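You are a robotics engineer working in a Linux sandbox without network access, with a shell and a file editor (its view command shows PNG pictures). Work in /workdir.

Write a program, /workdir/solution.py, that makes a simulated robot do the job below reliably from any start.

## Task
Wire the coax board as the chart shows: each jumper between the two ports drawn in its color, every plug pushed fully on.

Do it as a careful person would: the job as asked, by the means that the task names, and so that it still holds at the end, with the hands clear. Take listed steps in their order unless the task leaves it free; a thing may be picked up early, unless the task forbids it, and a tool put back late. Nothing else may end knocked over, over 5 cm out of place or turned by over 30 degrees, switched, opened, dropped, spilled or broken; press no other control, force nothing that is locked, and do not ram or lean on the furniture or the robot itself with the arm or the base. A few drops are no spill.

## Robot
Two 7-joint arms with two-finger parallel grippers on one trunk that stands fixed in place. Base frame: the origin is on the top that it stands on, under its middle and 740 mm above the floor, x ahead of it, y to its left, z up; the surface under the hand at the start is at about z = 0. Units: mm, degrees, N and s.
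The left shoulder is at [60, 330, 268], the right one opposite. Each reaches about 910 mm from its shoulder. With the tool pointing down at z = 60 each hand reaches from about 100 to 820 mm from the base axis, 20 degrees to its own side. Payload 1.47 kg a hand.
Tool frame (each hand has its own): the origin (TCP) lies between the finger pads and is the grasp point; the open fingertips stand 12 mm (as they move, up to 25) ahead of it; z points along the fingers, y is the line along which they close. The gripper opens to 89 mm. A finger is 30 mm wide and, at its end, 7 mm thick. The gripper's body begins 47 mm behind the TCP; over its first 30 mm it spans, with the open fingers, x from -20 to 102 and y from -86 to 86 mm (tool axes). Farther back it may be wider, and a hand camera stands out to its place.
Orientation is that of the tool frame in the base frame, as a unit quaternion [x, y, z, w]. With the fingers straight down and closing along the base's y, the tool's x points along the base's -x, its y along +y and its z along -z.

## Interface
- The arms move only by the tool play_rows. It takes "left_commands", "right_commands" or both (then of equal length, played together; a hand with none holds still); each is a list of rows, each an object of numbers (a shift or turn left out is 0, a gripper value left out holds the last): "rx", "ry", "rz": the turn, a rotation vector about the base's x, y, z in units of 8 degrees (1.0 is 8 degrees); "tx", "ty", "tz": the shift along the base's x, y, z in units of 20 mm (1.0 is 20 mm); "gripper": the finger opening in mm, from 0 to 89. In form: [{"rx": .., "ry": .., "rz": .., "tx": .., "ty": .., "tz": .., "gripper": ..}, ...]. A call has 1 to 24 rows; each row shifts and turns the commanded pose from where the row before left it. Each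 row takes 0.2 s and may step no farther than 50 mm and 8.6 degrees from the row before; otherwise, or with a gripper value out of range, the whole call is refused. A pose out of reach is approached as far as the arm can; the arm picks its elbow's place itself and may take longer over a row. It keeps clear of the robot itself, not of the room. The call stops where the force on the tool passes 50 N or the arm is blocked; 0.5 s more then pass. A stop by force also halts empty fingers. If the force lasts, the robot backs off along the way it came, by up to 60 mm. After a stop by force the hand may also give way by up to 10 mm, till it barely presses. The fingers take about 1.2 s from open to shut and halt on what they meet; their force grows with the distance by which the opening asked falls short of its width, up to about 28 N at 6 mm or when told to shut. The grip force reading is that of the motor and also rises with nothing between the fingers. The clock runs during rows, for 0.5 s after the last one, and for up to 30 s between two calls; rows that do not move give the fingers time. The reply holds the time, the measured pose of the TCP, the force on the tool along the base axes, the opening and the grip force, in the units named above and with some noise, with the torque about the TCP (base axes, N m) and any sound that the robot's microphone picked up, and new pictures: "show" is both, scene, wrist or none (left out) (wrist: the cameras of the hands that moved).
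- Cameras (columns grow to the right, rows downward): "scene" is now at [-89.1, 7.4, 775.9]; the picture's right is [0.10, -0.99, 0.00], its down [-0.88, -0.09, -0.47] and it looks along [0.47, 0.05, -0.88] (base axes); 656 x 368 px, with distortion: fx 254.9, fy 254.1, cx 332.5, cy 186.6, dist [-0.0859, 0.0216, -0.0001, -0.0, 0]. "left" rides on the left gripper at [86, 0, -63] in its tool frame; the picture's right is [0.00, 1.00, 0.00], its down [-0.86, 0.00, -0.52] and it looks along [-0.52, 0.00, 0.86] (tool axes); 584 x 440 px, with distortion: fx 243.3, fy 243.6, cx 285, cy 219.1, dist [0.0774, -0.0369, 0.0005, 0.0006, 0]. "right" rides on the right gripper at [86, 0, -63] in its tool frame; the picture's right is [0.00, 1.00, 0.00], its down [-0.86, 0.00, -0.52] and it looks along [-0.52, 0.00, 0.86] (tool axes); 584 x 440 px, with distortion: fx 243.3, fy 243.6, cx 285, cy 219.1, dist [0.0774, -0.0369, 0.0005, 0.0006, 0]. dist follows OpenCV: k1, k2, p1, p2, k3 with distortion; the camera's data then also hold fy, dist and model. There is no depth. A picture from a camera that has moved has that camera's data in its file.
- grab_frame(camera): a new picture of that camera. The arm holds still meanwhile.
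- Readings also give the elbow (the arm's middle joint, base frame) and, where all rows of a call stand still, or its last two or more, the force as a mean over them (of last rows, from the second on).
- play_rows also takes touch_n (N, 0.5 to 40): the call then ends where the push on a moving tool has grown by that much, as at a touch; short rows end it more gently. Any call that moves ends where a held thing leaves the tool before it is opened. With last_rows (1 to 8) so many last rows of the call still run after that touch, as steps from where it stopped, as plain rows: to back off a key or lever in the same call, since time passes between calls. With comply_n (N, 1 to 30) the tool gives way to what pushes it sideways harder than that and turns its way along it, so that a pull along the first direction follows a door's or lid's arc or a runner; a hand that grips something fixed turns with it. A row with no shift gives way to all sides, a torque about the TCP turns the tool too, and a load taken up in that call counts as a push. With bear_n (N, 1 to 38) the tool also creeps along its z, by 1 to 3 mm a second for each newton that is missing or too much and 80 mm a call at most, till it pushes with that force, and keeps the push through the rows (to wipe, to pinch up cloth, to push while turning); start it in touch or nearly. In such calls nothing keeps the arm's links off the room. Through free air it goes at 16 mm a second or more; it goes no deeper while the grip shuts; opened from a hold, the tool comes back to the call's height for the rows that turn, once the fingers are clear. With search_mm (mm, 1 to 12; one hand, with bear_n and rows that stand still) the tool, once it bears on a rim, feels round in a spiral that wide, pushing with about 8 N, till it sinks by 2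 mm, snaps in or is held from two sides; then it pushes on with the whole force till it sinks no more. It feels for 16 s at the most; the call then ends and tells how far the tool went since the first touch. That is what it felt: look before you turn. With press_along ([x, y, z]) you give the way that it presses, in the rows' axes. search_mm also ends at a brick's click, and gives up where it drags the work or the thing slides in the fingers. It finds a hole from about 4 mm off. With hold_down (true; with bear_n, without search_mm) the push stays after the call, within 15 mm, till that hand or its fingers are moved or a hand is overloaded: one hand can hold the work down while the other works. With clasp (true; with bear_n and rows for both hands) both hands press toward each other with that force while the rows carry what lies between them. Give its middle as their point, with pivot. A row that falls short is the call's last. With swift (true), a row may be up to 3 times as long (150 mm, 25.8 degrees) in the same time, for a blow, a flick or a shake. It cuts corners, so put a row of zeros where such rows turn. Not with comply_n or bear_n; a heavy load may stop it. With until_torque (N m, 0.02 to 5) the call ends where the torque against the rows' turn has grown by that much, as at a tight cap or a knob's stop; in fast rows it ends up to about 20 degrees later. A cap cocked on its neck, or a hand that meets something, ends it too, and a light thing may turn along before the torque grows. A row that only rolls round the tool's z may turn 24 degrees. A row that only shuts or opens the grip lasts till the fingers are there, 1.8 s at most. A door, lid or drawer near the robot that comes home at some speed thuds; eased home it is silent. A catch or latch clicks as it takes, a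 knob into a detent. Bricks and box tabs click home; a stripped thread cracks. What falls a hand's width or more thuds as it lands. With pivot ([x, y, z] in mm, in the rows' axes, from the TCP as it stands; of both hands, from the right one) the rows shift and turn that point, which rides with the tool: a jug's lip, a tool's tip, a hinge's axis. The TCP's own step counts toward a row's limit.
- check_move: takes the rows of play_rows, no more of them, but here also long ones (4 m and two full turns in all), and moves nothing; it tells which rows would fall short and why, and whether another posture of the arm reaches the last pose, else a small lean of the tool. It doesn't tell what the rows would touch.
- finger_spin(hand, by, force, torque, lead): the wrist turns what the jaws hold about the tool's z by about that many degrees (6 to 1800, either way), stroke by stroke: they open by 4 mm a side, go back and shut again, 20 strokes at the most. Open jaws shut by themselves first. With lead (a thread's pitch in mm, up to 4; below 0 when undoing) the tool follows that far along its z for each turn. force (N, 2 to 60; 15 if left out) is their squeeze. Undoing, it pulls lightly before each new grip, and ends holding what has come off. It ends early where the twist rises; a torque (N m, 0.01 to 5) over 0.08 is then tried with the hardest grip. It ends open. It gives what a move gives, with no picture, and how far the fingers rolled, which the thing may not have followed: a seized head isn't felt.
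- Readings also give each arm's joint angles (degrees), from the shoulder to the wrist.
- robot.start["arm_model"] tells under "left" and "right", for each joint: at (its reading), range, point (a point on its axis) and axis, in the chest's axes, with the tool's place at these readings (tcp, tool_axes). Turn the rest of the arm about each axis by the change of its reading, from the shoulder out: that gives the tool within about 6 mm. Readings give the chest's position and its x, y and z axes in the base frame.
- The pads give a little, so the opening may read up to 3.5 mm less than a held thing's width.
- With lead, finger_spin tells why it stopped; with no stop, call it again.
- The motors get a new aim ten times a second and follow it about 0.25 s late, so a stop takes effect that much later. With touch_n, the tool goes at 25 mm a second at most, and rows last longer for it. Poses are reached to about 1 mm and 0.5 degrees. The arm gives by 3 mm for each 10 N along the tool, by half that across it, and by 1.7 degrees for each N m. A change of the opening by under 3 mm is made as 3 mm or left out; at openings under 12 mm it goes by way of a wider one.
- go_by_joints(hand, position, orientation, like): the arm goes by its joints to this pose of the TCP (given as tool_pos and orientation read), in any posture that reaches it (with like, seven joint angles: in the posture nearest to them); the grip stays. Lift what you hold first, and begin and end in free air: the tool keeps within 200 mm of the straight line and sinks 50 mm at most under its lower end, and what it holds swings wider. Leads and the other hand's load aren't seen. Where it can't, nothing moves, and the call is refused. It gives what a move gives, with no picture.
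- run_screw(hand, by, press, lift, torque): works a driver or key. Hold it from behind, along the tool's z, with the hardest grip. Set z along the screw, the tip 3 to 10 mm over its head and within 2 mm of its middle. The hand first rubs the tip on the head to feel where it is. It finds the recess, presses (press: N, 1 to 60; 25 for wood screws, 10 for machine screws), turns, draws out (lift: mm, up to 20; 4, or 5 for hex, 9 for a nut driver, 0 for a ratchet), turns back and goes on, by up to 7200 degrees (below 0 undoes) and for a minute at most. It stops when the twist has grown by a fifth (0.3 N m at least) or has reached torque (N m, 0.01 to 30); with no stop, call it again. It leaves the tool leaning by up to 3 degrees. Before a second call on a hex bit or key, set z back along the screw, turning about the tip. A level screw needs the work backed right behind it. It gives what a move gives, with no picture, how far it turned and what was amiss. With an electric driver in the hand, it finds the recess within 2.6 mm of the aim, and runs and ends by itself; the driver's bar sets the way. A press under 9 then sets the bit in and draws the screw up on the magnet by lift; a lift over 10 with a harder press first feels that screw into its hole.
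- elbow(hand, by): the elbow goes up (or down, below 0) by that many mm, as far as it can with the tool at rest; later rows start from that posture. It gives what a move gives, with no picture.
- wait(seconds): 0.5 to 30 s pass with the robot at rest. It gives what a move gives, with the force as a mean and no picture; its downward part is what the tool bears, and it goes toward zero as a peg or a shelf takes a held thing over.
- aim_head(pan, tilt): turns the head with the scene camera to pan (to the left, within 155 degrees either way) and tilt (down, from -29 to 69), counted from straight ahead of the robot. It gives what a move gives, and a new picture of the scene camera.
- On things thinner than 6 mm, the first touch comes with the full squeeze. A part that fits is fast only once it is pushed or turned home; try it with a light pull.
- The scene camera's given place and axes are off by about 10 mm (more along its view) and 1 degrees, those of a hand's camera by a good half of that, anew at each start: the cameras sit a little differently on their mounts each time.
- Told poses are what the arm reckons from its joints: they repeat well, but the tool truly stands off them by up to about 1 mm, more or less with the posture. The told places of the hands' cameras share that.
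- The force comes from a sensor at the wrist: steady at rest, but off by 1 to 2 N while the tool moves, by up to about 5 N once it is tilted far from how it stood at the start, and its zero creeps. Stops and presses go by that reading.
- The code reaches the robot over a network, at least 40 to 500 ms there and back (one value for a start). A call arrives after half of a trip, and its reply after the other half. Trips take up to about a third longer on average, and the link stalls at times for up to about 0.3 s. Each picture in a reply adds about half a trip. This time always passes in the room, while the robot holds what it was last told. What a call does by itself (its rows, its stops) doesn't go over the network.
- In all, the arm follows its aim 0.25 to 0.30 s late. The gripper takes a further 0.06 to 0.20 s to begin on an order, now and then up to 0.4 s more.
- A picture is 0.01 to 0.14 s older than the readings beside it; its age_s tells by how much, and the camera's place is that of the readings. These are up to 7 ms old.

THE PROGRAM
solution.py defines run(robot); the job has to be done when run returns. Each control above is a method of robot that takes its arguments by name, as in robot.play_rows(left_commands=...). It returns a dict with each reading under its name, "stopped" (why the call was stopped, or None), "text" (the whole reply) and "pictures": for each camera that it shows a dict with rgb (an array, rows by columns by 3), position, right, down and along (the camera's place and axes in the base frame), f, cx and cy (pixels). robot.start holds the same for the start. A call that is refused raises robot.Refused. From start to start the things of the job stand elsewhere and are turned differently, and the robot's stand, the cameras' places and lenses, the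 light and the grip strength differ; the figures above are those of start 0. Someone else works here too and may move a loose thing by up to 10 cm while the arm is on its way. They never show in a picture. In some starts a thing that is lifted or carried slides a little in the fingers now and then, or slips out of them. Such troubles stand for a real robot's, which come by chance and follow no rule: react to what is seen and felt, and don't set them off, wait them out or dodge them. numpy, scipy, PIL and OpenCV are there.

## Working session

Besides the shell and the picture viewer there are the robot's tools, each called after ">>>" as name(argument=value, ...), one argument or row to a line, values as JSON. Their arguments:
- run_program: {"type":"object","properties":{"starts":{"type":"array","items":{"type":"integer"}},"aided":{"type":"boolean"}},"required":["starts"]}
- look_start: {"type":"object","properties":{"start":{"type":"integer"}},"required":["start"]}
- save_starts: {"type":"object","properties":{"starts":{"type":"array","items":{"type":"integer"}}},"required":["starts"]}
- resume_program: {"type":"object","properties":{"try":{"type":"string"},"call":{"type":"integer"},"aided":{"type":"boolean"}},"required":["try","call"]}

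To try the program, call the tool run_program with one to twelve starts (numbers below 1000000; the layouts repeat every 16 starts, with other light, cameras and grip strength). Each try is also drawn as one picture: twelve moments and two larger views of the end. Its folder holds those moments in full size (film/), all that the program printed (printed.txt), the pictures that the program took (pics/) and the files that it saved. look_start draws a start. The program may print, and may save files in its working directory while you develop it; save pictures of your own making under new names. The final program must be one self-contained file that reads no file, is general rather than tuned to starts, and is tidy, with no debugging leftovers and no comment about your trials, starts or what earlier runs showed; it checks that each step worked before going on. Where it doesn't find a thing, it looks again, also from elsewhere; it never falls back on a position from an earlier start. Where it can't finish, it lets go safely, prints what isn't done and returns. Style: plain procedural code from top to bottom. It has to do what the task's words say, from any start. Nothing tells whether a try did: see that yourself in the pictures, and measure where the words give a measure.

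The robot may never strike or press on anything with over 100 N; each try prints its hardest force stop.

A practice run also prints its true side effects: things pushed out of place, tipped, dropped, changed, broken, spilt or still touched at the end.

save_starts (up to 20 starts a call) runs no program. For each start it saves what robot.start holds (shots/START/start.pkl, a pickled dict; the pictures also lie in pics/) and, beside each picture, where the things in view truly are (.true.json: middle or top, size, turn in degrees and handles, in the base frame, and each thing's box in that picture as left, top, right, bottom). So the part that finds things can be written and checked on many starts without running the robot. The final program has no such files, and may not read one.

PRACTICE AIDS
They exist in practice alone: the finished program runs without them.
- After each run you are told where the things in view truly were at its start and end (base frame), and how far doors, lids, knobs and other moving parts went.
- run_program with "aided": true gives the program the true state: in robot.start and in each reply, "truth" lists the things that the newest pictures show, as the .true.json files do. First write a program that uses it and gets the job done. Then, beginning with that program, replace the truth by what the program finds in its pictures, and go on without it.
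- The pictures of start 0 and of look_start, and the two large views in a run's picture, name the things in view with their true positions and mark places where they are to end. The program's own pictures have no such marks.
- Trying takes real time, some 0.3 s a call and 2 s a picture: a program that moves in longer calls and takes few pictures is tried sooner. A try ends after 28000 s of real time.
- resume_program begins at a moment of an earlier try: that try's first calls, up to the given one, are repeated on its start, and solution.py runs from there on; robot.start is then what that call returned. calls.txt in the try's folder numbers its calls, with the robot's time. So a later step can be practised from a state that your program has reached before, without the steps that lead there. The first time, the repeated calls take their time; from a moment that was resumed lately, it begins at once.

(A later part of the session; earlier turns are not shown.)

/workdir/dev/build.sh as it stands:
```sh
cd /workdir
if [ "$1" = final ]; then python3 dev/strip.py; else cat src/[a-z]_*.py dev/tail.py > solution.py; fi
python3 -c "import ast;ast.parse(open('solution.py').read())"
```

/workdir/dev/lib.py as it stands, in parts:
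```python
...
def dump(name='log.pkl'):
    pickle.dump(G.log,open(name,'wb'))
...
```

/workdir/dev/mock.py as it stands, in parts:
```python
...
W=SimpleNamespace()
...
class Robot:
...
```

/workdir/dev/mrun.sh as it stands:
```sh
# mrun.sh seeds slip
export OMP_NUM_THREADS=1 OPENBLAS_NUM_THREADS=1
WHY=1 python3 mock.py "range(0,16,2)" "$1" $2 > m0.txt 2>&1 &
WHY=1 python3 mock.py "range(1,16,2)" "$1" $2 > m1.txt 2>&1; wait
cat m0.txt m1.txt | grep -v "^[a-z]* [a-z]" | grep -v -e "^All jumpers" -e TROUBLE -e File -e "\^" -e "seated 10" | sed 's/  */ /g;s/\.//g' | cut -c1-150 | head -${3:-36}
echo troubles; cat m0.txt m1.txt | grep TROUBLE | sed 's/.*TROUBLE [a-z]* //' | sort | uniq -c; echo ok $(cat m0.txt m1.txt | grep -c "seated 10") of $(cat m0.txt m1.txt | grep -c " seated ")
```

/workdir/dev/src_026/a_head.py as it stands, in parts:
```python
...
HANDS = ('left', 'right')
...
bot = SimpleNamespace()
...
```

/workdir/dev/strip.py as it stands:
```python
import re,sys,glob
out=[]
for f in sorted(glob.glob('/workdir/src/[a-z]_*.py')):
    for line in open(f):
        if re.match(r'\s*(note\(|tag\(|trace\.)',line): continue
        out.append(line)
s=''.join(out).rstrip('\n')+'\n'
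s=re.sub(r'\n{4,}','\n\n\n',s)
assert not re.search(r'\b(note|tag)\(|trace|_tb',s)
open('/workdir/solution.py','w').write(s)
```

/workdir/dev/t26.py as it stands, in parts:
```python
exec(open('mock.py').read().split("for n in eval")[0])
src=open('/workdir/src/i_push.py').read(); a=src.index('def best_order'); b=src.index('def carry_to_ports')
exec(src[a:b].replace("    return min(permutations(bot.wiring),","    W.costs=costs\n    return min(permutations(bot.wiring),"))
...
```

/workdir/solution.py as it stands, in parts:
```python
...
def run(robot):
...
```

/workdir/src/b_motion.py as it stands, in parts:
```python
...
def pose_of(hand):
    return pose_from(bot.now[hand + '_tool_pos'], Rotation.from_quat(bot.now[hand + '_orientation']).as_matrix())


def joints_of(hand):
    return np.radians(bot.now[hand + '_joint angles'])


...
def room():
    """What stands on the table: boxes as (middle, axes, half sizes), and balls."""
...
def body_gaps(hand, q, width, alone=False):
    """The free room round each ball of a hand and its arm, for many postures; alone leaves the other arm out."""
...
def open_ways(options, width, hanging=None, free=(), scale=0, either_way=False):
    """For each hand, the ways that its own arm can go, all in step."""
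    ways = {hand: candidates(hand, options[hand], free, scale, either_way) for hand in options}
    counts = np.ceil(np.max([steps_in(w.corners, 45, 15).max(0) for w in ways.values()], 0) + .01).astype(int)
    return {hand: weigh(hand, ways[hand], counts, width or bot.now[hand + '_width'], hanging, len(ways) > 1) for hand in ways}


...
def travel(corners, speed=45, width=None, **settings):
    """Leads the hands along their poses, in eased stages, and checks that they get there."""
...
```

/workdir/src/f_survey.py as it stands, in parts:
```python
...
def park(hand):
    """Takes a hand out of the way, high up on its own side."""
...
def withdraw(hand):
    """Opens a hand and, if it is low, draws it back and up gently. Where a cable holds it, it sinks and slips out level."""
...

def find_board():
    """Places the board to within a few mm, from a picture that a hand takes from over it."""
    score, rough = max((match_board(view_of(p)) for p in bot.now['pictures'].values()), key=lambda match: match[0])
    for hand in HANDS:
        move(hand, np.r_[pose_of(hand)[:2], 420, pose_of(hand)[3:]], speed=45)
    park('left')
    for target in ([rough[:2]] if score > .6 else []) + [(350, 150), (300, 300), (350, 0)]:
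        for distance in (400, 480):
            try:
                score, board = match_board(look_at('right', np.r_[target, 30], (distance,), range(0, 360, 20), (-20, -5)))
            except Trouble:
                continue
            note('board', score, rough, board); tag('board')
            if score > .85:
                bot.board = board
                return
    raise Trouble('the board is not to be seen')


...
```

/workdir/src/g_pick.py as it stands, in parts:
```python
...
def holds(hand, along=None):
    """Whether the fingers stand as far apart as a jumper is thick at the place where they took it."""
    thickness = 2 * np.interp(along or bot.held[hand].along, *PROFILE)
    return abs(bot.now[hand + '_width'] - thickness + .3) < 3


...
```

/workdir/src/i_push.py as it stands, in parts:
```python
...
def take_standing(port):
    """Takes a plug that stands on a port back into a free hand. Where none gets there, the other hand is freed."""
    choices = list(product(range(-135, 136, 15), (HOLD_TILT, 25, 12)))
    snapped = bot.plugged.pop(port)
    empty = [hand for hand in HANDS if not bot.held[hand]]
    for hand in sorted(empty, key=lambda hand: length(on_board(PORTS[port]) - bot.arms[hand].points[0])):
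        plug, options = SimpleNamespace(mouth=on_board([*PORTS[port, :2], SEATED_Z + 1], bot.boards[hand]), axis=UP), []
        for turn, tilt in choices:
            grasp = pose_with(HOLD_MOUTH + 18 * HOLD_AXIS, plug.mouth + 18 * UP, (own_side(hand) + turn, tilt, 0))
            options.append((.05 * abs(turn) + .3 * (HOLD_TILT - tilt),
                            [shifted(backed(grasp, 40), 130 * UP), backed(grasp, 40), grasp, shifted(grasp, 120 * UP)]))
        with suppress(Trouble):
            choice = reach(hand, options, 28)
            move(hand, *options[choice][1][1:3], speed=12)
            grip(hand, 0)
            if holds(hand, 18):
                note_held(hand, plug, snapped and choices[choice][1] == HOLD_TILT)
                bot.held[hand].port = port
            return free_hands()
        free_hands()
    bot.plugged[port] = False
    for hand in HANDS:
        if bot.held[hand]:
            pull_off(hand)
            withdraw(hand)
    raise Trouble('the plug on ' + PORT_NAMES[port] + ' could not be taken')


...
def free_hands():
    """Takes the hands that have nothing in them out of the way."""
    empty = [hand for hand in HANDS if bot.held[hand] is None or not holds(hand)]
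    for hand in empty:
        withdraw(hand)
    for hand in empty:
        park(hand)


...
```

```bash
cd /workdir/dev; sed -n 20,46p m0.txt | grep TROUBLE | cut -c1-170; cat > t32.py <<'E'
import sys,os
sys.argv=['mock.py','[]','[]','0']
exec(open('/workdir/dev/mock.py').read())
_plan=plan; said=[0]
def plan(*a,**k):
    try: return _plan(*a,**k)
    except Trouble as t:
        who=[f.name for f in _tb.extract_stack()][-4:-1]
        if 'withdraw' in who or 'park' in who:
            said[0]+=1; print('WHY',W.calls,t,who,list(a[0]))
            for h in HANDS:
                g=body_gaps(h,joints_of(h)[None],28)[0]
                print('  ',h,pose_of(h),np.array(bot.now[h+'_joint angles']),bool(bot.held[h]),'gap',g.min().round(),g.argmin())
            if said[0]>2: pickle.dump({k:v for k,v in vars(bot).items() if k!='robot'},open('stuck.pkl','wb')); sys.exit()
        raise
run(Robot(0,5,.03))
E
OMP_NUM_THREADS=1 timeout 300 python3 t32.py 2>&1 | tail -14 | cut -c1-170
```

```text
    336 TROUBLE red jumper the hands are in each other's way ['go_on', 'wire', 'carry_to_ports', 'plan', 'plan']
    371 TROUBLE red jumper the arm was stopped: slipped ['go_on', 'wire', 'push_on', 'move', 'travel']
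    373 TROUBLE red jumper there is no clear way for the arm ['go_on', 'regroup', 'free_hands', 'park', 'reach', 'plan', 'plan']
    373 TROUBLE laying the red jumper down there is no clear way for the arm ['give_up', 'regroup', 'free_hands', 'withdraw', 'plan', 'plan']
    373 TROUBLE laying the red jumper down there is no clear way for the arm ['give_up', 'regroup', 'free_hands', 'withdraw', 'plan', 'plan']
    373 TROUBLE laying the red jumper down there is no clear way for the arm ['give_up', 'regroup', 'free_hands', 'withdraw', 'plan', 'plan']
    375 TROUBLE blue jumper there is no clear way for the arm ['go_on', 'regroup', 'free_hands', 'withdraw', 'plan', 'plan']
    375 TROUBLE blue jumper there is no clear way for the arm ['go_on', 'regroup', 'free_hands', 'withdraw', 'plan', 'plan']
    375 TROUBLE blue jumper there is no clear way for the arm ['go_on', 'regroup', 'free_hands', 'withdraw', 'plan', 'plan']
    375 TROUBLE blue jumper there is no clear way for the arm ['go_on', 'regroup', 'free_hands', 'withdraw', 'plan', 'plan']
    375 TROUBLE laying the blue jumper down there is no clear way for the arm ['give_up', 'regroup', 'free_hands', 'withdraw', 'plan', 'plan']
    375 TROUBLE laying the blue jumper down there is no clear way for the arm ['give_up', 'regroup', 'free_hands', 'withdraw', 'plan', 'plan']
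    375 TROUBLE laying the blue jumper down there is no clear way for the arm ['give_up', 'regroup', 'free_hands', 'withdraw', 'plan', 'plan']
    375 TROUBLE blue jumper there is no clear way for the arm ['go_on', 'regroup', 'free_hands', 'withdraw', 'plan', 'plan']
red jumper: the arm was stopped: slipped
WHY 373 there is no clear way for the arm ['free_hands', 'park', 'reach'] ['right']
   left [361.  38.  79.  20.  37.   0.] [ 77.  33. -53. 115.  50.  84.  18.] True gap 3.0 4
   right [ 271.  181.  205. -100.   45.   -5.] [-47.  -4. 116. 131.  82.  16.  93.] False gap 7.0 20
    373 TROUBLE red jumper there is no clear way for the arm ['go_on', 'regroup', 'free_hands', 'park', 'reach', 'plan', 'plan']
red jumper: there is no clear way for the arm
WHY 373 there is no clear way for the arm ['regroup', 'free_hands', 'withdraw'] ['right']
   left [361.  38.  79.  20.  37.   0.] [ 77.  33. -53. 115.  50.  84.  18.] True gap 3.0 4
   right [ 271.  181.  205. -100.   45.   -5.] [-47.  -4. 116. 131.  82.  16.  93.] False gap 7.0 20
    373 TROUBLE laying the red jumper down there is no clear way for the arm ['give_up', 'regroup', 'free_hands', 'withdraw', 'plan', 'plan']
laying the red jumper down: there is no clear way for the arm
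WHY 373 there is no clear way for the arm ['regroup', 'free_hands', 'withdraw'] ['right']
   left [361.  38.  79.  20.  37.   0.] [ 77.  33. -53. 115.  50.  84.  18.] True gap 3.0 4
   right [ 271.  181.  205. -100.   45.   -5.] [-47.  -4. 116. 131.  82.  16.  93.] False gap 7.0 20
```

```bash
cd /workdir/dev; python3 - <<'E'
def sub(f,a,b):
    s=open(f).read(); assert s.count(a)==1,(f,a,s.count(a)); open(f,'w').write(s.replace(a,b))
i='/workdir/src/i_push.py'
sub(i,'''    """Takes the hands that have nothing in them out of the way."""
    empty = [hand for hand in HANDS if bot.held[hand] is None or not holds(hand)]
    for hand in empty:
        withdraw(hand)
    for hand in empty:
        park(hand)
''','''    """Takes the hands that have nothing in them out of the way. One that is hemmed in goes after the other."""
    empty, hemmed = [hand for hand in HANDS if bot.held[hand] is None or not holds(hand)], []
    for step, hand in product((withdraw, park), empty):
        try:
            if hand not in hemmed:
                step(hand)
        except Trouble:
            hemmed.append(hand)
    for hand in hemmed:
        withdraw(hand)
        park(hand)
''')
sub(i,'''    free_hands()
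    for port in bot.wiring[colour]:
        if port in bot.plugged''','''    try:
        free_hands()
    except Trouble:
        if not any(bot.held.values()):
            raise
    for port in bot.wiring[colour]:
        if port in bot.plugged''')
E
sed -i 's/said\[0\]>2/said[0]>6/; s/^run(Robot(0,5,.03))/run(Robot(0,5,.03)); print("seated",sum(bot.plugged.values()))/' t32.py
OMP_NUM_THREADS=1 timeout 500 python3 t32.py 2>&1 | grep -v "^[a-z]* jumper:" | tail -32 | cut -c1-170
```

```text
    265 TROUBLE red jumper the plug does not go on splitter 1 ['go_on', 'wire', 'push_on']
    279 TROUBLE laying the red jumper down the arm was stopped: slipped ['give_up', 'lay_down', 'lay_down', 'travel']
laying the red jumper down: the arm was stopped: slipped
    322 TROUBLE red jumper the plug does not go on OFFICE ['go_on', 'wire', 'push_on']
    336 TROUBLE red jumper the hands are in each other's way ['go_on', 'wire', 'carry_to_ports', 'plan', 'plan']
    371 TROUBLE red jumper the arm was stopped: slipped ['go_on', 'wire', 'push_on', 'move', 'travel']
WHY 373 there is no clear way for the arm ['free_hands', 'park', 'reach'] ['right']
   left [361.  38.  79.  20.  37.   0.] [ 77.  33. -53. 115.  50.  84.  18.] True gap 3.0 4
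   right [ 271.  181.  205. -100.   45.   -5.] [-47.  -4. 116. 131.  82.  16.  93.] False gap 7.0 20
WHY 373 there is no clear way for the arm ['regroup', 'free_hands', 'withdraw'] ['right']
   left [361.  38.  79.  20.  37.   0.] [ 77.  33. -53. 115.  50.  84.  18.] True gap 3.0 4
   right [ 271.  181.  205. -100.   45.   -5.] [-47.  -4. 116. 131.  82.  16.  93.] False gap 7.0 20
    374 TROUBLE red jumper there is no clear way for the arm ['go_on', 'wire', 'carry_to_spot', 'plan', 'plan']
WHY 374 there is no clear way for the arm ['regroup', 'free_hands', 'withdraw'] ['right']
   left [361.  38. 109.  20.  37.   0.] [ 79.  30. -56. 115.  47.  86.  21.] True gap 25.0 39
   right [ 271.  181.  205. -100.   45.   -5.] [-47.  -4. 116. 131.  82.  16.  93.] False gap 25.0 20
WHY 374 there is no clear way for the arm ['regroup', 'free_hands', 'withdraw'] ['right']
   left [361.  38. 109.  20.  37.   0.] [ 79.  30. -56. 115.  47.  86.  21.] True gap 25.0 39
   right [ 271.  181.  205. -100.   45.   -5.] [-47.  -4. 116. 131.  82.  16.  93.] False gap 25.0 20
    374 TROUBLE laying the red jumper down there is no clear way for the arm ['give_up', 'lay_down', 'lay_down', 'carry_to_spot', 'plan', 'plan']
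laying the red jumper down: there is no clear way for the arm
WHY 374 there is no clear way for the arm ['regroup', 'free_hands', 'withdraw'] ['right']
   left [361.  38. 109.  20.  37.   0.] [ 79.  30. -56. 115.  47.  86.  21.] True gap 25.0 39
   right [ 271.  181.  205. -100.   45.   -5.] [-47.  -4. 116. 131.  82.  16.  93.] False gap 25.0 20
WHY 374 there is no clear way for the arm ['regroup', 'free_hands', 'withdraw'] ['right']
   left [361.  38. 109.  20.  37.   0.] [ 79.  30. -56. 115.  47.  86.  21.] True gap 25.0 39
   right [ 271.  181.  205. -100.   45.   -5.] [-47.  -4. 116. 131.  82.  16.  93.] False gap 25.0 20
    374 TROUBLE laying the red jumper down there is no clear way for the arm ['give_up', 'lay_down', 'lay_down', 'carry_to_spot', 'plan', 'plan']
laying the red jumper down: there is no clear way for the arm
WHY 374 there is no clear way for the arm ['regroup', 'free_hands', 'withdraw'] ['right']
   left [361.  38. 109.  20.  37.   0.] [ 79.  30. -56. 115.  47.  86.  21.] True gap 25.0 39
   right [ 271.  181.  205. -100.   45.   -5.] [-47.  -4. 116. 131.  82.  16.  93.] False gap 25.0 20
```

```bash
cd /workdir/dev; python3 - <<'E'
def sub(f,a,b):
    s=open(f).read(); assert s.count(a)==1,(f,a,s.count(a)); open(f,'w').write(s.replace(a,b))
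i='/workdir/src/i_push.py'
sub(i,'''    for hand in hemmed:
        withdraw(hand)
''','''    for hand in hemmed:
        make_room(hand)
        withdraw(hand)
''')
sub(i,'''    try:
        free_hands()
    except Trouble:
        if not any(bot.held.values()):
            raise
''','''    free_hands()
''')
sub('/workdir/src/f_survey.py','''def find_board():''','''def make_room(hand):
    """Takes a hand that finds no way a short, careful step to where its joints have more play and its arm more room."""
    ways, limits = open_ways({hand: [(0, [pose_of(hand)])]}, None, free=(0,), scale=1)[hand], bot.arms[hand].limits
    ends = ways.q[:, -1]
    spare = np.degrees(np.minimum(ends - limits[:, 0], limits[:, 1] - ends)).min(1)
    gaps = body_gaps(hand, ends, bot.now[hand + '_width']).min(1)
    travel({hand: ways.corners[np.argmax(spare.clip(0, 40) + gaps.clip(0, 60) / 2)]}, 15, touch_n=8)


def find_board():''')
E
OMP_NUM_THREADS=1 timeout 500 python3 t32.py 2>&1 | grep -v "^[a-z]* jumper:" | awk '/371 TROUBLE/{f=1} f' | cut -c1-150 | head -40
```

```text
    371 TROUBLE red jumper the arm was stopped: slipped ['go_on', 'wire', 'push_on', 'move', 'travel']
WHY 373 there is no clear way for the arm ['free_hands', 'park', 'reach'] ['right']
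   left [361.  38.  79.  20.  37.   0.] [ 77.  33. -53. 115.  50.  84.  18.] True gap 3.0 4
   right [ 271.  181.  205. -100.   45.   -5.] [-47.  -4. 116. 131.  82.  16.  93.] False gap 7.0 20
    423 TROUBLE red jumper the plug does not go on splitter 1 ['go_on', 'wire', 'push_on']
    507 TROUBLE blue jumper the plug does not go on DEN ['go_on', 'wire', 'push_on']
    513 TROUBLE blue jumper the arm was stopped: slipped ['go_on', 'wire', 'let_hang', 'travel']
    628 TROUBLE green jumper the plug does not go on BED ['go_on', 'wire', 'push_on']
    640 TROUBLE green jumper the arm was stopped: slipped ['go_on', 'wire', 'carry_to_ports', 'travel']
    656 pick left ine 392, in plan
Trouble: there is no clear way for the arm

    665 pick right ine 392, in plan
Trouble: there is no clear way for the arm

    672 pick left ine 392, in plan
Trouble: there is no clear way for the arm

    679 pick right ine 392, in plan
Trouble: there is no clear way for the arm

    689 pick left ine 392, in plan
Trouble: there is no clear way for the arm

    696 pick right ine 392, in plan
Trouble: there is no clear way for the arm

    704 pick left ine 392, in plan
Trouble: there is no clear way for the arm

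    711 pick right ine 392, in plan
Trouble: there is no clear way for the arm

    720 pick left ine 392, in plan
Trouble: there is no clear way for the arm

    727 pick right ine 392, in plan
Trouble: there is no clear way for the arm

    736 pick left ine 392, in plan
```

```bash
cd /workdir/dev; timeout 560 sh mrun.sh "[7]" 0.006 1 2>&1 | tail -16 | cut -c1-130; echo "rc $?"; grep -h " seated " m0.txt m1.txt | awk '{printf "%s:%s ",$1,$4}'; echo; grep -c Traceback m0.txt m1.txt; pkill -f mock.py
```

```text
WHY there is no clear way for the arm ['pick_at', 'reach']
troubles
     10 jumper the arm was stopped: slipped ['go_on', 'wire', 'carry_to_ports', 'travel']
      5 jumper the arm was stopped: slipped ['go_on', 'wire', 'let_hang', 'travel']
      6 jumper the arm was stopped: slipped ['go_on', 'wire', 'push_on', 'move', 'travel']
ok 16 of 16
rc 0
0:10 2:10 4:10 6:10 8:10 10:10 12:10 14:10 1:10 3:10 5:10 7:10 9:10 11:10 13:10 15:10 
m0.txt:0
m1.txt:0
```

```bash
cd /workdir; sh dev/build.sh final; cp solution.py dev/final_030.py; md5sum solution.py; wc -l solution.py; grep -n -E "note\(|tag\(|trace|open\(|pickle|truth" solution.py; python3 -c "import solution; print(solution.run)"; rm -rf __pycache__
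```

```text
1d446807bf10b12320ba691b17628d4f  solution.py
1600 solution.py
<function run at 0x7fef23640a40>
```

>>> run_program(
  starts=[400,403,406,407,408,409,410,411,412,413,414,415],
)

```text
start 400: the program ran to its end; ended at 1150 s after 394 calls; force stops 0; side effects: none; picture: runs/030_start400/film.png
truly, at the start (base frame, mm): orange coax jumper middle [111.0, -65.0, 3.0]; orange coax plug middle [119.0, 41.0, 7.0], turned 60.0 degrees; orange coax plug middle [165.0, 27.0, 7.0], turned 13.0 degrees; white coax jumper middle [653.0, 476.0, 3.0]; white coax plug middle [585.0, 394.0, 7.0], turned -17.0 degrees; white coax plug middle [628.0, 373.0, 7.0], turned 148.0 degrees; red coax jumper middle [399.0, 529.0, 3.0]; red coax plug middle [343.0, 438.0, 7.0], turned 1.0 degrees; red coax plug middle [389.0, 423.0, 7.0], turned 155.0 degrees; blue coax jumper middle [166.0, -159.0, 3.0]; blue coax plug middle [169.0, -52.0, 7.0], turned 29.0 degrees; blue coax plug middle [215.0, -64.0, 7.0], turned -4.0 degrees; green coax jumper middle [779.0, 264.0, 3.0]; green coax plug middle [691.0, 205.0, 7.0], turned -34.0 degrees; green coax plug middle [726.0, 172.0, 7.0], turned 132.0 degrees; wiring chart middle [565.0, -26.0, 133.0], turned -131.0 degrees
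truly, at the end (base frame, mm): orange coax jumper middle [551.0, 301.0, 117.0]; orange coax plug middle [544.0, 219.0, 59.0], turned 20.0 degrees; orange coax plug middle [463.0, 319.0, 59.0], turned -56.0 degrees; white coax jumper middle [333.0, 249.0, 71.0]; white coax plug middle [338.0, 194.0, 59.0], turned -100.0 degrees; white coax plug middle [400.0, 255.0, 59.0], turned 172.0 degrees; red coax jumper middle [352.0, 125.0, 67.0]; red coax plug middle [307.0, 163.0, 59.0], turned -122.0 degrees; red coax plug middle [370.0, 45.0, 59.0], turned 118.0 degrees; blue coax jumper middle [371.0, 141.0, 75.0]; blue coax plug middle [470.0, 144.0, 59.0], turned -46.0 degrees; blue coax plug middle [276.0, 132.0, 59.0], turned -43.0 degrees; green coax jumper middle [323.0, 71.0, 146.0]; green coax plug middle [403.0, 78.0, 59.0], turned 12.0 degrees; green coax plug middle [245.0, 101.0, 59.0], turned -145.0 degrees; wiring chart middle [565.0, -26.0, 133.0], turned -131.0 degrees
red jumper: the hands are in each other's way
red jumper: the hands are in each other's way
All jumpers are wired as the chart shows.

start 403: the program ran to its end; ended at 1122 s after 410 calls; force stops 0; side effects: none; picture: runs/030_start403/film.png
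truly, at the start (base frame, mm): orange coax jumper middle [228.0, -152.0, 5.0]; orange coax plug middle [190.0, -53.0, 7.0], turned 8.0 degrees; orange coax plug middle [237.0, -46.0, 8.0], turned -5.0 degrees; white coax jumper middle [294.0, 646.0, 5.0]; white coax plug middle [325.0, 545.0, 7.0], turned -149.0 degrees; white coax plug middle [366.0, 569.0, 7.0], turned -148.0 degrees; red coax jumper middle [196.0, 629.0, 3.0]; red coax plug middle [130.0, 546.0, 7.0], turned 139.0 degrees; red coax plug middle [173.0, 525.0, 7.0], turned 150.0 degrees; blue coax jumper middle [273.0, -97.0, 3.0]; blue coax plug middle [292.0, 7.0, 7.0], turned -20.0 degrees; blue coax plug middle [337.0, -10.0, 7.0], turned -20.0 degrees; green coax jumper middle [351.0, 581.0, 3.0]; green coax plug middle [415.0, 496.0, 7.0], turned -166.0 degrees; wiring chart middle [592.0, 351.0, 133.0], turned -92.0 degrees
truly, at the end (base frame, mm): orange coax jumper middle [302.0, 355.0, 77.0]; orange coax plug middle [252.0, 403.0, 59.0], turned -78.0 degrees; orange coax plug middle [380.0, 390.0, 59.0], turned 57.0 degrees; white coax jumper middle [191.0, 269.0, 99.0]; white coax plug middle [252.0, 226.0, 59.0], turned -68.0 degrees; white coax plug middle [252.0, 313.0, 59.0], turned 101.0 degrees; red coax jumper middle [327.0, 163.0, 153.0]; red coax plug middle [380.0, 143.0, 59.0], turned 114.0 degrees; red coax plug middle [252.0, 182.0, 59.0], turned -104.0 degrees; blue coax jumper middle [281.0, 240.0, 105.0]; blue coax plug middle [380.0, 284.0, 59.0], turned -119.0 degrees; blue coax plug middle [252.0, 138.0, 59.0], turned 5.0 degrees; green coax jumper middle [280.0, 177.0, 110.0]; green coax plug middle [252.0, 94.0, 59.0], turned -88.0 degrees; green coax plug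 middle [380.0, 190.0, 59.0], turned 105.0 degrees
All jumpers are wired as the chart shows.

start 406: the program ran to its end; ended at 2679 s after 1024 calls; force stops 0; side effects: none; picture: runs/030_start406/film.png
truly, at the start (base frame, mm): orange coax jumper middle [93.0, -100.0, 3.0]; orange coax plug middle [102.0, 6.0, 7.0], turned 59.0 degrees; orange coax plug middle [148.0, -9.0, 7.0], turned 12.0 degrees; white coax jumper middle [341.0, 630.0, 4.0]; white coax plug middle [335.0, 522.0, 8.0], turned -91.0 degrees; white coax plug middle [354.0, 532.0, 7.0], turned 130.0 degrees; red coax jumper middle [317.0, 633.0, 6.0]; red coax plug middle [220.0, 588.0, 7.0], turned -47.0 degrees; red coax plug middle [265.0, 532.0, 7.0], turned -39.0 degrees; blue coax jumper middle [279.0, -79.0, 3.0]; blue coax plug middle [206.0, -1.0, 7.0], turned 73.0 degrees; blue coax plug middle [248.0, 23.0, 7.0], turned 41.0 degrees; green coax jumper middle [546.0, 587.0, 3.0]; green coax plug middle [506.0, 488.0, 7.0], turned 0.0 degrees; green coax plug middle [553.0, 481.0, 7.0], turned 166.0 degrees; wiring chart middle [603.0, 228.0, 133.0], turned -93.0 degrees
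truly, at the end (base frame, mm): orange coax jumper middle [330.0, 449.0, 106.0]; orange coax plug middle [380.0, 390.0, 59.0], turned 75.0 degrees; orange coax plug middle [252.0, 403.0, 59.0], turned -54.0 degrees; white coax jumper middle [193.0, 266.0, 90.0]; white coax plug middle [252.0, 313.0, 59.0], turned -15.0 degrees; white coax plug middle [252.0, 226.0, 59.0], turned 126.0 degrees; red coax jumper middle [333.0, 216.0, 109.0]; red coax plug middle [252.0, 182.0, 59.0], turned 144.0 degrees; red coax plug middle [380.0, 143.0, 59.0], turned -168.0 degrees; blue coax jumper middle [350.0, 184.0, 73.0]; blue coax plug middle [251.0, 138.0, 59.0], turned 87.0 degrees; blue coax plug middle [380.0, 284.0, 59.0], turned -86.0 degrees; green coax jumper middle [319.0, 156.0, 137.0]; green coax plug middle [380.0, 190.0, 59.0], turned 81.0 degrees; green coax plug middle [252.0, 94.0, 59.0], turned -108.0 degrees
red jumper: the hanging plug could not be taken
red jumper: the hanging plug could not be taken
red jumper: the hanging plug could not be taken
red jumper: the hanging plug could not be taken
red jumper: there is no clear way for the arm
red jumper: the hanging plug could not be taken
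red jumper: the hanging plug could not be taken
red jumper: the hanging plug could not be taken
red jumper: there is no clear way for the arm
red jumper: there is no clear way for the arm
red jumper: there is no clear way for the arm
red jumper: the hanging plug could not be taken
red jumper: the plug does not go on splitter 1
All jumpers are wired as the chart shows.

start 407: the program ran to its end; ended at 1191 s after 419 calls; force stops 0; side effects: none; picture: runs/030_start407/film.png
truly, at the start (base frame, mm): orange coax jumper middle [139.0, -68.0, 3.0]; orange coax plug middle [105.0, 35.0, 7.0], turned 21.0 degrees; orange coax plug middle [150.0, 34.0, 7.0], turned 172.0 degrees; white coax jumper middle [367.0, 596.0, 3.0]; white coax plug middle [302.0, 511.0, 7.0], turned -15.0 degrees; white coax plug middle [346.0, 492.0, 7.0], turned 150.0 degrees; blue coax jumper middle [236.0, -91.0, 3.0]; blue coax plug middle [220.0, 10.0, 7.0], turned -2.0 degrees; blue coax plug middle [263.0, 16.0, 7.0], turned 11.0 degrees; green coax jumper middle [544.0, 588.0, 3.0]; green coax plug middle [466.0, 516.0, 7.0], turned -24.0 degrees; green coax plug middle [506.0, 489.0, 7.0], turned 141.0 degrees; wiring chart middle [579.0, 195.0, 133.0], turned -85.0 degrees
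truly, at the end (base frame, mm): orange coax jumper middle [330.0, 449.0, 106.0]; orange coax plug middle [380.0, 390.0, 59.0], turned 73.0 degrees; orange coax plug middle [252.0, 403.0, 59.0], turned -55.0 degrees; white coax jumper middle [194.0, 266.0, 99.0]; white coax plug middle [252.0, 226.0, 59.0], turned -65.0 degrees; white coax plug middle [252.0, 313.0, 59.0], turned 125.0 degrees; red coax jumper middle [321.0, 113.0, 111.0]; red coax plug middle [380.0, 143.0, 59.0], turned 119.0 degrees; red coax plug middle [252.0, 182.0, 59.0], turned -109.0 degrees; blue coax jumper middle [337.0, 187.0, 104.0]; blue coax plug middle [252.0, 138.0, 59.0], turned 73.0 degrees; blue coax plug middle [380.0, 284.0, 59.0], turned -156.0 degrees; green coax jumper middle [329.0, 141.0, 150.0]; green coax plug middle [380.0, 190.0, 59.0], turned 105.0 degrees; green coax plug middle [252.0, 94.0, 59.0], turned -99.0 degrees
All jumpers are wired as the chart shows.

start 408: the program ran to its end; ended at 1313 s after 410 calls; force stops 0; side effects: none; picture: runs/030_start408/film.png
truly, at the start (base frame, mm): orange coax jumper middle [102.0, -98.0, 3.0]; orange coax plug middle [107.0, 8.0, 7.0], turned 61.0 degrees; orange coax plug middle [153.0, -5.0, 7.0], turned 14.0 degrees; white coax jumper middle [292.0, 581.0, 3.0]; white coax plug middle [286.0, 474.0, 7.0], turned 19.0 degrees; white coax plug middle [333.0, 482.0, 7.0], turned -176.0 degrees; red coax jumper middle [92.0, 503.0, 3.0]; red coax plug middle [162.0, 422.0, 7.0], turned -159.0 degrees; blue coax jumper middle [439.0, -71.0, 3.0]; blue coax plug middle [363.0, 3.0, 7.0], turned 76.0 degrees; blue coax plug middle [403.0, 30.0, 7.0], turned 44.0 degrees; green coax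 jumper middle [380.0, 658.0, 3.0]; green coax plug middle [364.0, 553.0, 7.0], turned 14.0 degrees; green coax plug middle [412.0, 556.0, 7.0], turned 179.0 degrees; wiring chart middle [614.0, 245.0, 133.0], turned -86.0 degrees
truly, at the end (base frame, mm): orange coax jumper middle [353.0, 452.0, 96.0]; orange coax plug middle [381.0, 391.0, 63.0], turned 68.0 degrees; orange coax plug middle [253.0, 404.0, 60.0], turned -59.0 degrees; white coax jumper middle [194.0, 267.0, 93.0]; white coax plug middle [252.0, 226.0, 59.0], turned -74.0 degrees; white coax plug middle [252.0, 313.0, 59.0], turned 128.0 degrees; red coax jumper middle [314.0, 200.0, 75.0]; red coax plug middle [252.0, 182.0, 59.0], turned -86.0 degrees; red coax plug middle [380.0, 143.0, 59.0], turned 109.0 degrees; blue coax jumper middle [277.0, 242.0, 106.0]; blue coax plug middle [380.0, 284.0, 59.0], turned -123.0 degrees; blue coax plug middle [252.0, 138.0, 59.0], turned 96.0 degrees; green coax jumper middle [329.0, 137.0, 150.0]; green coax plug middle [380.0, 190.0, 59.0], turned 89.0 degrees; green coax plug middle [252.0, 94.0, 59.0], turned -104.0 degrees
All jumpers are wired as the chart shows.

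start 409: the program ran to its end; ended at 1178 s after 416 calls; force stops 0; side effects: none; picture: runs/030_start409/film.png
truly, at the start (base frame, mm): orange coax jumper middle [178.0, -95.0, 3.0]; orange coax plug middle [221.0, 2.0, 7.0], turned 40.0 degrees; orange coax plug middle [260.0, -27.0, 7.0], turned -7.0 degrees; white coax jumper middle [394.0, 589.0, 4.0]; white coax plug middle [332.0, 504.0, 7.0], turned -22.0 degrees; white coax plug middle [375.0, 484.0, 7.0], turned -23.0 degrees; red coax jumper middle [213.0, 616.0, 3.0]; red coax plug middle [171.0, 518.0, 7.0], turned 9.0 degrees; red coax plug middle [218.0, 509.0, 7.0], turned 163.0 degrees; blue coax jumper middle [304.0, -123.0, 3.0]; blue coax plug middle [334.0, -20.0, 7.0], turned 14.0 degrees; blue coax plug middle [376.0, -43.0, 7.0], turned -19.0 degrees; green coax jumper middle [430.0, 644.0, 3.0]; green coax plug middle [417.0, 537.0, 7.0], turned 14.0 degrees; green coax plug middle [465.0, 543.0, 7.0], turned -178.0 degrees; wiring chart middle [650.0, 148.0, 133.0], turned -87.0 degrees
truly, at the end (base frame, mm): orange coax jumper middle [361.0, 364.0, 68.0]; orange coax plug middle [302.0, 403.0, 59.0], turned -58.0 degrees; orange coax plug middle [430.0, 390.0, 59.0], turned 25.0 degrees; white coax jumper middle [352.0, 293.0, 123.0]; white coax plug middle [302.0, 313.0, 59.0], turned 136.0 degrees; white coax plug middle [302.0, 226.0, 59.0], turned -99.0 degrees; red coax jumper middle [379.0, 168.0, 152.0]; red coax plug middle [430.0, 143.0, 59.0], turned 120.0 degrees; red coax plug middle [302.0, 182.0, 59.0], turned -102.0 degrees; blue coax jumper middle [333.0, 237.0, 112.0]; blue coax plug middle [430.0, 284.0, 59.0], turned -114.0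 degrees; blue coax plug middle [302.0, 138.0, 59.0], turned 14.0 degrees; green coax jumper middle [331.0, 176.0, 111.0]; green coax plug middle [302.0, 93.0, 59.0], turned -84.0 degrees; green coax plug middle [430.0, 190.0, 59.0], turned 98.0 degrees
All jumpers are wired as the chart shows.

start 410: the program ran to its end; ended at 1103 s after 415 calls; force stops 0; side effects: none; picture: runs/030_start410/film.png
truly, at the start (base frame, mm): orange coax jumper middle [188.0, -10.0, 3.0]; orange coax plug middle [158.0, 92.0, 7.0], turned 80.0 degrees; orange coax plug middle [206.0, 95.0, 7.0], turned 33.0 degrees; white coax jumper middle [351.0, 587.0, 5.0]; white coax plug middle [348.0, 481.0, 7.0], turned 9.0 degrees; white coax plug middle [390.0, 489.0, 7.0], turned 11.0 degrees; red coax jumper middle [295.0, 578.0, 3.0]; red coax plug middle [263.0, 472.0, 7.0], turned 150.0 degrees; blue coax jumper middle [336.0, -117.0, 3.0]; blue coax plug middle [333.0, -10.0, 7.0], turned 31.0 degrees; blue coax plug middle [380.0, -20.0, 7.0], turned -1.0 degrees; green coax jumper middle [502.0, 574.0, 3.0]; green coax plug middle [482.0, 470.0, 7.0], turned 165.0 degrees; green coax plug middle [530.0, 470.0, 7.0], turned 176.0 degrees; wiring chart middle [635.0, 127.0, 133.0], turned -79.0 degrees
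truly, at the end (base frame, mm): orange coax jumper middle [355.0, 348.0, 99.0]; orange coax plug middle [302.0, 403.0, 59.0], turned -59.0 degrees; orange coax plug middle [430.0, 390.0, 59.0], turned 87.0 degrees; white coax jumper middle [246.0, 262.0, 86.0]; white coax plug middle [302.0, 226.0, 59.0], turned -61.0 degrees; white coax plug middle [302.0, 312.0, 60.0], turned 147.0 degrees; red coax jumper middle [386.0, 182.0, 140.0]; red coax plug middle [430.0, 143.0, 59.0], turned 125.0 degrees; red coax plug middle [302.0, 182.0, 59.0], turned -106.0 degrees; blue coax jumper middle [329.0, 250.0, 106.0]; blue coax plug middle [430.0, 284.0, 59.0], turned 149.0 degrees; blue coax plug middle [302.0, 138.0, 59.0], turned 70.0 degrees; green coax jumper middle [332.0, 178.0, 108.0]; green coax plug middle [302.0, 94.0, 59.0], turned -87.0 degrees; green coax plug middle [430.0, 190.0, 59.0], turned 122.0 degrees
All jumpers are wired as the chart shows.

start 411: the program ran to its end; ended at 1201 s after 416 calls; force stops 0; side effects: none; picture: runs/030_start411/film.png
truly, at the start (base frame, mm): orange coax jumper middle [177.0, -45.0, 5.0]; orange coax plug middle [100.0, 29.0, 7.0], turned 36.0 degrees; orange coax plug middle [128.0, 46.0, 7.0], turned 38.0 degrees; white coax jumper middle [331.0, 626.0, 3.0]; white coax plug middle [303.0, 523.0, 7.0], turned 7.0 degrees; white coax plug middle [351.0, 521.0, 7.0], turned 173.0 degrees; red coax jumper middle [211.0, 581.0, 3.0]; red coax plug middle [177.0, 480.0, 7.0], turned 142.0 degrees; blue coax jumper middle [234.0, -88.0, 5.0]; blue coax plug middle [269.0, 9.0, 7.0], turned 147.0 degrees; blue coax plug middle [312.0, -9.0, 7.0], turned 146.0 degrees; green coax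 jumper middle [579.0, 579.0, 3.0]; green coax plug middle [524.0, 488.0, 7.0], turned -9.0 degrees; green coax plug middle [569.0, 473.0, 7.0], turned 157.0 degrees; wiring chart middle [556.0, 151.0, 133.0], turned -100.0 degrees
truly, at the end (base frame, mm): orange coax jumper middle [332.0, 449.0, 112.0]; orange coax plug middle [380.0, 390.0, 59.0], turned 49.0 degrees; orange coax plug middle [252.0, 403.0, 59.0], turned -14.0 degrees; white coax jumper middle [206.0, 270.0, 77.0]; white coax plug middle [252.0, 226.0, 59.0], turned -108.0 degrees; white coax plug middle [252.0, 313.0, 59.0], turned 175.0 degrees; red coax jumper middle [323.0, 135.0, 150.0]; red coax plug middle [379.0, 142.0, 60.0], turned 134.0 degrees; red coax plug middle [253.0, 181.0, 60.0], turned -107.0 degrees; blue coax jumper middle [332.0, 194.0, 136.0]; blue coax plug middle [252.0, 138.0, 59.0], turned 76.0 degrees; blue coax plug middle [380.0, 284.0, 59.0], turned -99.0 degrees; green coax jumper middle [332.0, 137.0, 148.0]; green coax plug middle [380.0, 190.0, 59.0], turned 106.0 degrees; green coax plug middle [252.0, 94.0, 59.0], turned -101.0 degrees
All jumpers are wired as the chart shows.

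start 412: the program ran to its end; ended at 1123 s after 401 calls; force stops 0; side effects: none; picture: runs/030_start412/film.png
truly, at the start (base frame, mm): orange coax jumper middle [75.0, -138.0, 3.0]; orange coax plug middle [107.0, -37.0, 7.0], turned 46.0 degrees; orange coax plug middle [149.0, -61.0, 7.0], turned -1.0 degrees; white coax jumper middle [244.0, 592.0, 3.0]; white coax plug middle [261.0, 487.0, 7.0], turned 32.0 degrees; white coax plug middle [306.0, 505.0, 7.0], turned -163.0 degrees; blue coax jumper middle [415.0, -126.0, 3.0]; blue coax plug middle [368.0, -30.0, 7.0], turned 56.0 degrees; blue coax plug middle [414.0, -18.0, 7.0], turned 24.0 degrees; green coax jumper middle [409.0, 588.0, 3.0]; green coax plug middle [373.0, 488.0, 7.0], turned 2.0 degrees; green coax plug middle [420.0, 482.0, 7.0], turned 168.0 degrees; wiring chart middle [562.0, 281.0, 133.0], turned -94.0 degrees
truly, at the end (base frame, mm): orange coax jumper middle [252.0, 358.0, 75.0]; orange coax plug middle [202.0, 403.0, 59.0], turned -75.0 degrees; orange coax plug middle [330.0, 390.0, 59.0], turned 45.0 degrees; white coax jumper middle [170.0, 271.0, 64.0]; white coax plug middle [202.0, 226.0, 59.0], turned -130.0 degrees; white coax plug middle [202.0, 313.0, 59.0], turned -154.0 degrees; red coax jumper middle [263.0, 201.0, 81.0]; red coax plug middle [202.0, 182.0, 59.0], turned -69.0 degrees; red coax plug middle [330.0, 143.0, 59.0], turned 115.0 degrees; blue coax jumper middle [227.0, 245.0, 108.0]; blue coax plug middle [330.0, 284.0, 59.0], turned -163.0 degrees; blue coax plug middle [202.0, 138.0, 59.0], turned 60.0 degrees; green coax jumper middle [278.0, 134.0, 148.0]; green coax plug middle [330.0, 190.0, 59.0],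 turned 81.0 degrees; green coax plug middle [202.0, 94.0, 59.0], turned -83.0 degrees
All jumpers are wired as the chart shows.

start 413: the program ran to its end; ended at 1315 s after 403 calls; force stops 0; side effects: none; picture: runs/030_start413/film.png
truly, at the start (base frame, mm): orange coax jumper middle [212.0, -40.0, 3.0]; orange coax plug middle [146.0, 43.0, 7.0], turned 102.0 degrees; orange coax plug middle [189.0, 64.0, 7.0], turned 56.0 degrees; white coax jumper middle [351.0, 589.0, 3.0]; white coax plug middle [332.0, 484.0, 7.0], turned 12.0 degrees; white coax plug middle [380.0, 487.0, 7.0], turned 178.0 degrees; red coax jumper middle [224.0, 655.0, 3.0]; red coax plug middle [223.0, 548.0, 7.0], turned 32.0 degrees; red coax plug middle [270.0, 559.0, 7.0], turned -174.0 degrees; blue coax jumper middle [434.0, -145.0, 3.0]; blue coax plug middle [373.0, -57.0, 7.0], turned 65.0 degrees; blue coax plug middle [417.0, -39.0, 7.0], turned 33.0 degrees; green coax jumper middle [445.0, 589.0, 3.0]; green coax plug middle [416.0, 487.0, 7.0], turned 6.0 degrees; green coax plug middle [464.0, 484.0, 7.0], turned 172.0 degrees; wiring chart middle [655.0, 304.0, 133.0], turned -89.0 degrees
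truly, at the end (base frame, mm): orange coax jumper middle [384.0, 448.0, 83.0]; orange coax plug middle [430.0, 390.0, 60.0], turned 59.0 degrees; orange coax plug middle [302.0, 403.0, 59.0], turned -69.0 degrees; white coax jumper middle [258.0, 269.0, 73.0]; white coax plug middle [302.0, 226.0, 59.0], turned -121.0 degrees; white coax plug middle [302.0, 313.0, 59.0], turned 172.0 degrees; red coax jumper middle [362.0, 203.0, 75.0]; red coax plug middle [302.0, 182.0, 59.0], turned -86.0 degrees; red coax plug middle [430.0, 143.0, 59.0], turned 118.0 degrees; blue coax jumper middle [394.0, 177.0, 111.0]; blue coax plug middle [302.0, 139.0, 60.0], turned 20.0 degrees; blue coax plug middle [430.0, 284.0, 59.0], turned -85.0 degrees; green coax jumper middle [398.0, 110.0, 123.0]; green coax plug middle [431.0, 190.0, 59.0], turned 103.0 degrees; green coax plug middle [302.0, 94.0, 59.0], turned -116.0 degrees
All jumpers are wired as the chart shows.

start 414: the program ran to its end; ended at 1398 s after 456 calls; force stops 0; side effects: none; picture: runs/030_start414/film.png
truly, at the start (base frame, mm): orange coax jumper middle [119.0, -43.0, 3.0]; orange coax plug middle [78.0, 55.0, 7.0], turned 86.0 degrees; orange coax plug middle [125.0, 63.0, 7.0], turned 40.0 degrees; white coax jumper middle [314.0, 601.0, 4.0]; white coax plug middle [283.0, 498.0, 7.0], turned 176.0 degrees; white coax plug middle [331.0, 496.0, 7.0], turned 175.0 degrees; red coax jumper middle [70.0, 605.0, 3.0]; red coax plug middle [97.0, 502.0, 7.0], turned 47.0 degrees; red coax plug middle [139.0, 524.0, 7.0], turned -159.0 degrees; blue coax jumper middle [468.0, -93.0, 3.0]; blue coax plug middle [397.0, -12.0, 7.0], turned 72.0 degrees; blue coax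 plug middle [439.0, 11.0, 7.0], turned 39.0 degrees; green coax jumper middle [352.0, 678.0, 3.0]; green coax plug middle [322.0, 576.0, 7.0], turned 5.0 degrees; green coax plug middle [370.0, 573.0, 7.0], turned 171.0 degrees; wiring chart middle [573.0, 381.0, 133.0], turned -91.0 degrees
truly, at the end (base frame, mm): orange coax jumper middle [330.0, 450.0, 110.0]; orange coax plug middle [380.0, 390.0, 59.0], turned 70.0 degrees; orange coax plug middle [252.0, 403.0, 59.0], turned -33.0 degrees; white coax jumper middle [191.0, 269.0, 104.0]; white coax plug middle [252.0, 226.0, 59.0], turned -69.0 degrees; white coax plug middle [252.0, 313.0, 59.0], turned 99.0 degrees; red coax jumper middle [312.0, 192.0, 69.0]; red coax plug middle [252.0, 182.0, 59.0], turned -86.0 degrees; red coax plug middle [380.0, 143.0, 59.0], turned 135.0 degrees; blue coax jumper middle [309.0, 226.0, 137.0]; blue coax plug middle [252.0, 138.0, 59.0], turned 85.0 degrees; blue coax plug middle [380.0, 284.0, 59.0], turned -151.0 degrees; green coax jumper middle [290.0, 161.0, 141.0]; green coax plug middle [252.0, 94.0, 59.0], turned -65.0 degrees; green coax plug middle [380.0, 190.0, 59.0], turned 111.0 degrees
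blue jumper: the hanging plug could not be taken
All jumpers are wired as the chart shows.

start 415: the program ran to its end; ended at 1057 s after 403 calls; force stops 0; side effects: none; picture: runs/030_start415/film.png
truly, at the start (base frame, mm): orange coax jumper middle [93.0, -115.0, 3.0]; orange coax plug middle [107.0, -9.0, 7.0], turned 56.0 degrees; orange coax plug middle [152.0, -26.0, 7.0], turned 9.0 degrees; white coax jumper middle [346.0, 614.0, 3.0]; white coax plug middle [296.0, 520.0, 7.0], turned -6.0 degrees; white coax plug middle [342.0, 507.0, 7.0], turned 160.0 degrees; blue coax jumper middle [430.0, -73.0, 3.0]; blue coax plug middle [348.0, -4.0, 7.0], turned 80.0 degrees; blue coax plug middle [386.0, 25.0, 7.0], turned 48.0 degrees; green coax jumper middle [477.0, 602.0, 3.0]; green coax plug middle [403.0, 526.0, 7.0], turned -22.0 degrees; green coax plug middle [444.0, 501.0, 7.0], turned 143.0 degrees; wiring chart middle [619.0, 335.0, 133.0], turned -95.0 degrees
truly, at the end (base frame, mm): orange coax jumper middle [305.0, 359.0, 74.0]; orange coax plug middle [252.0, 403.0, 59.0], turned -70.0 degrees; orange coax plug middle [380.0, 390.0, 59.0], turned 35.0 degrees; white coax jumper middle [194.0, 268.0, 90.0]; white coax plug middle [252.0, 226.0, 59.0], turned -90.0 degrees; white coax plug middle [252.0, 313.0, 59.0], turned 133.0 degrees; red coax jumper middle [332.0, 192.0, 134.0]; red coax plug middle [380.0, 143.0, 59.0], turned 114.0 degrees; red coax plug middle [252.0, 182.0, 59.0], turned -108.0 degrees; blue coax jumper middle [335.0, 193.0, 111.0]; blue coax plug middle [252.0, 138.0, 59.0], turned 81.0 degrees; blue coax plug middle [380.0, 284.0, 59.0], turned -121.0 degrees; green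 coax jumper middle [282.0, 176.0, 104.0]; green coax plug middle [252.0, 94.0, 59.0], turned -90.0 degrees; green coax plug middle [380.0, 190.0, 59.0], turned 110.0 degrees
All jumpers are wired as the chart shows.
```

```bash
cd /workdir/runs/030_start408; ls; ls pics | wc -l; ls pics | head -8; head -5 calls.txt | cut -c1-250; grep -n -i -E "pop|snap|thud|click" calls.txt | cut -c1-220 | head -40; cat ../030_start408/printed.txt
```

```text
calls.txt
film
film.png
pics
printed.txt
solution.py
132
000_left.json
000_left.png
000_right.json
000_right.png
000_scene.json
000_scene.png
007_right.json
007_right.png
1 3.5 s play_rows
2 5.9 s play_rows
3 8.6 s play_rows
4 14.2 s play_rows
5 14.7 s grab_frame
All jumpers are wired as the chart shows.
```

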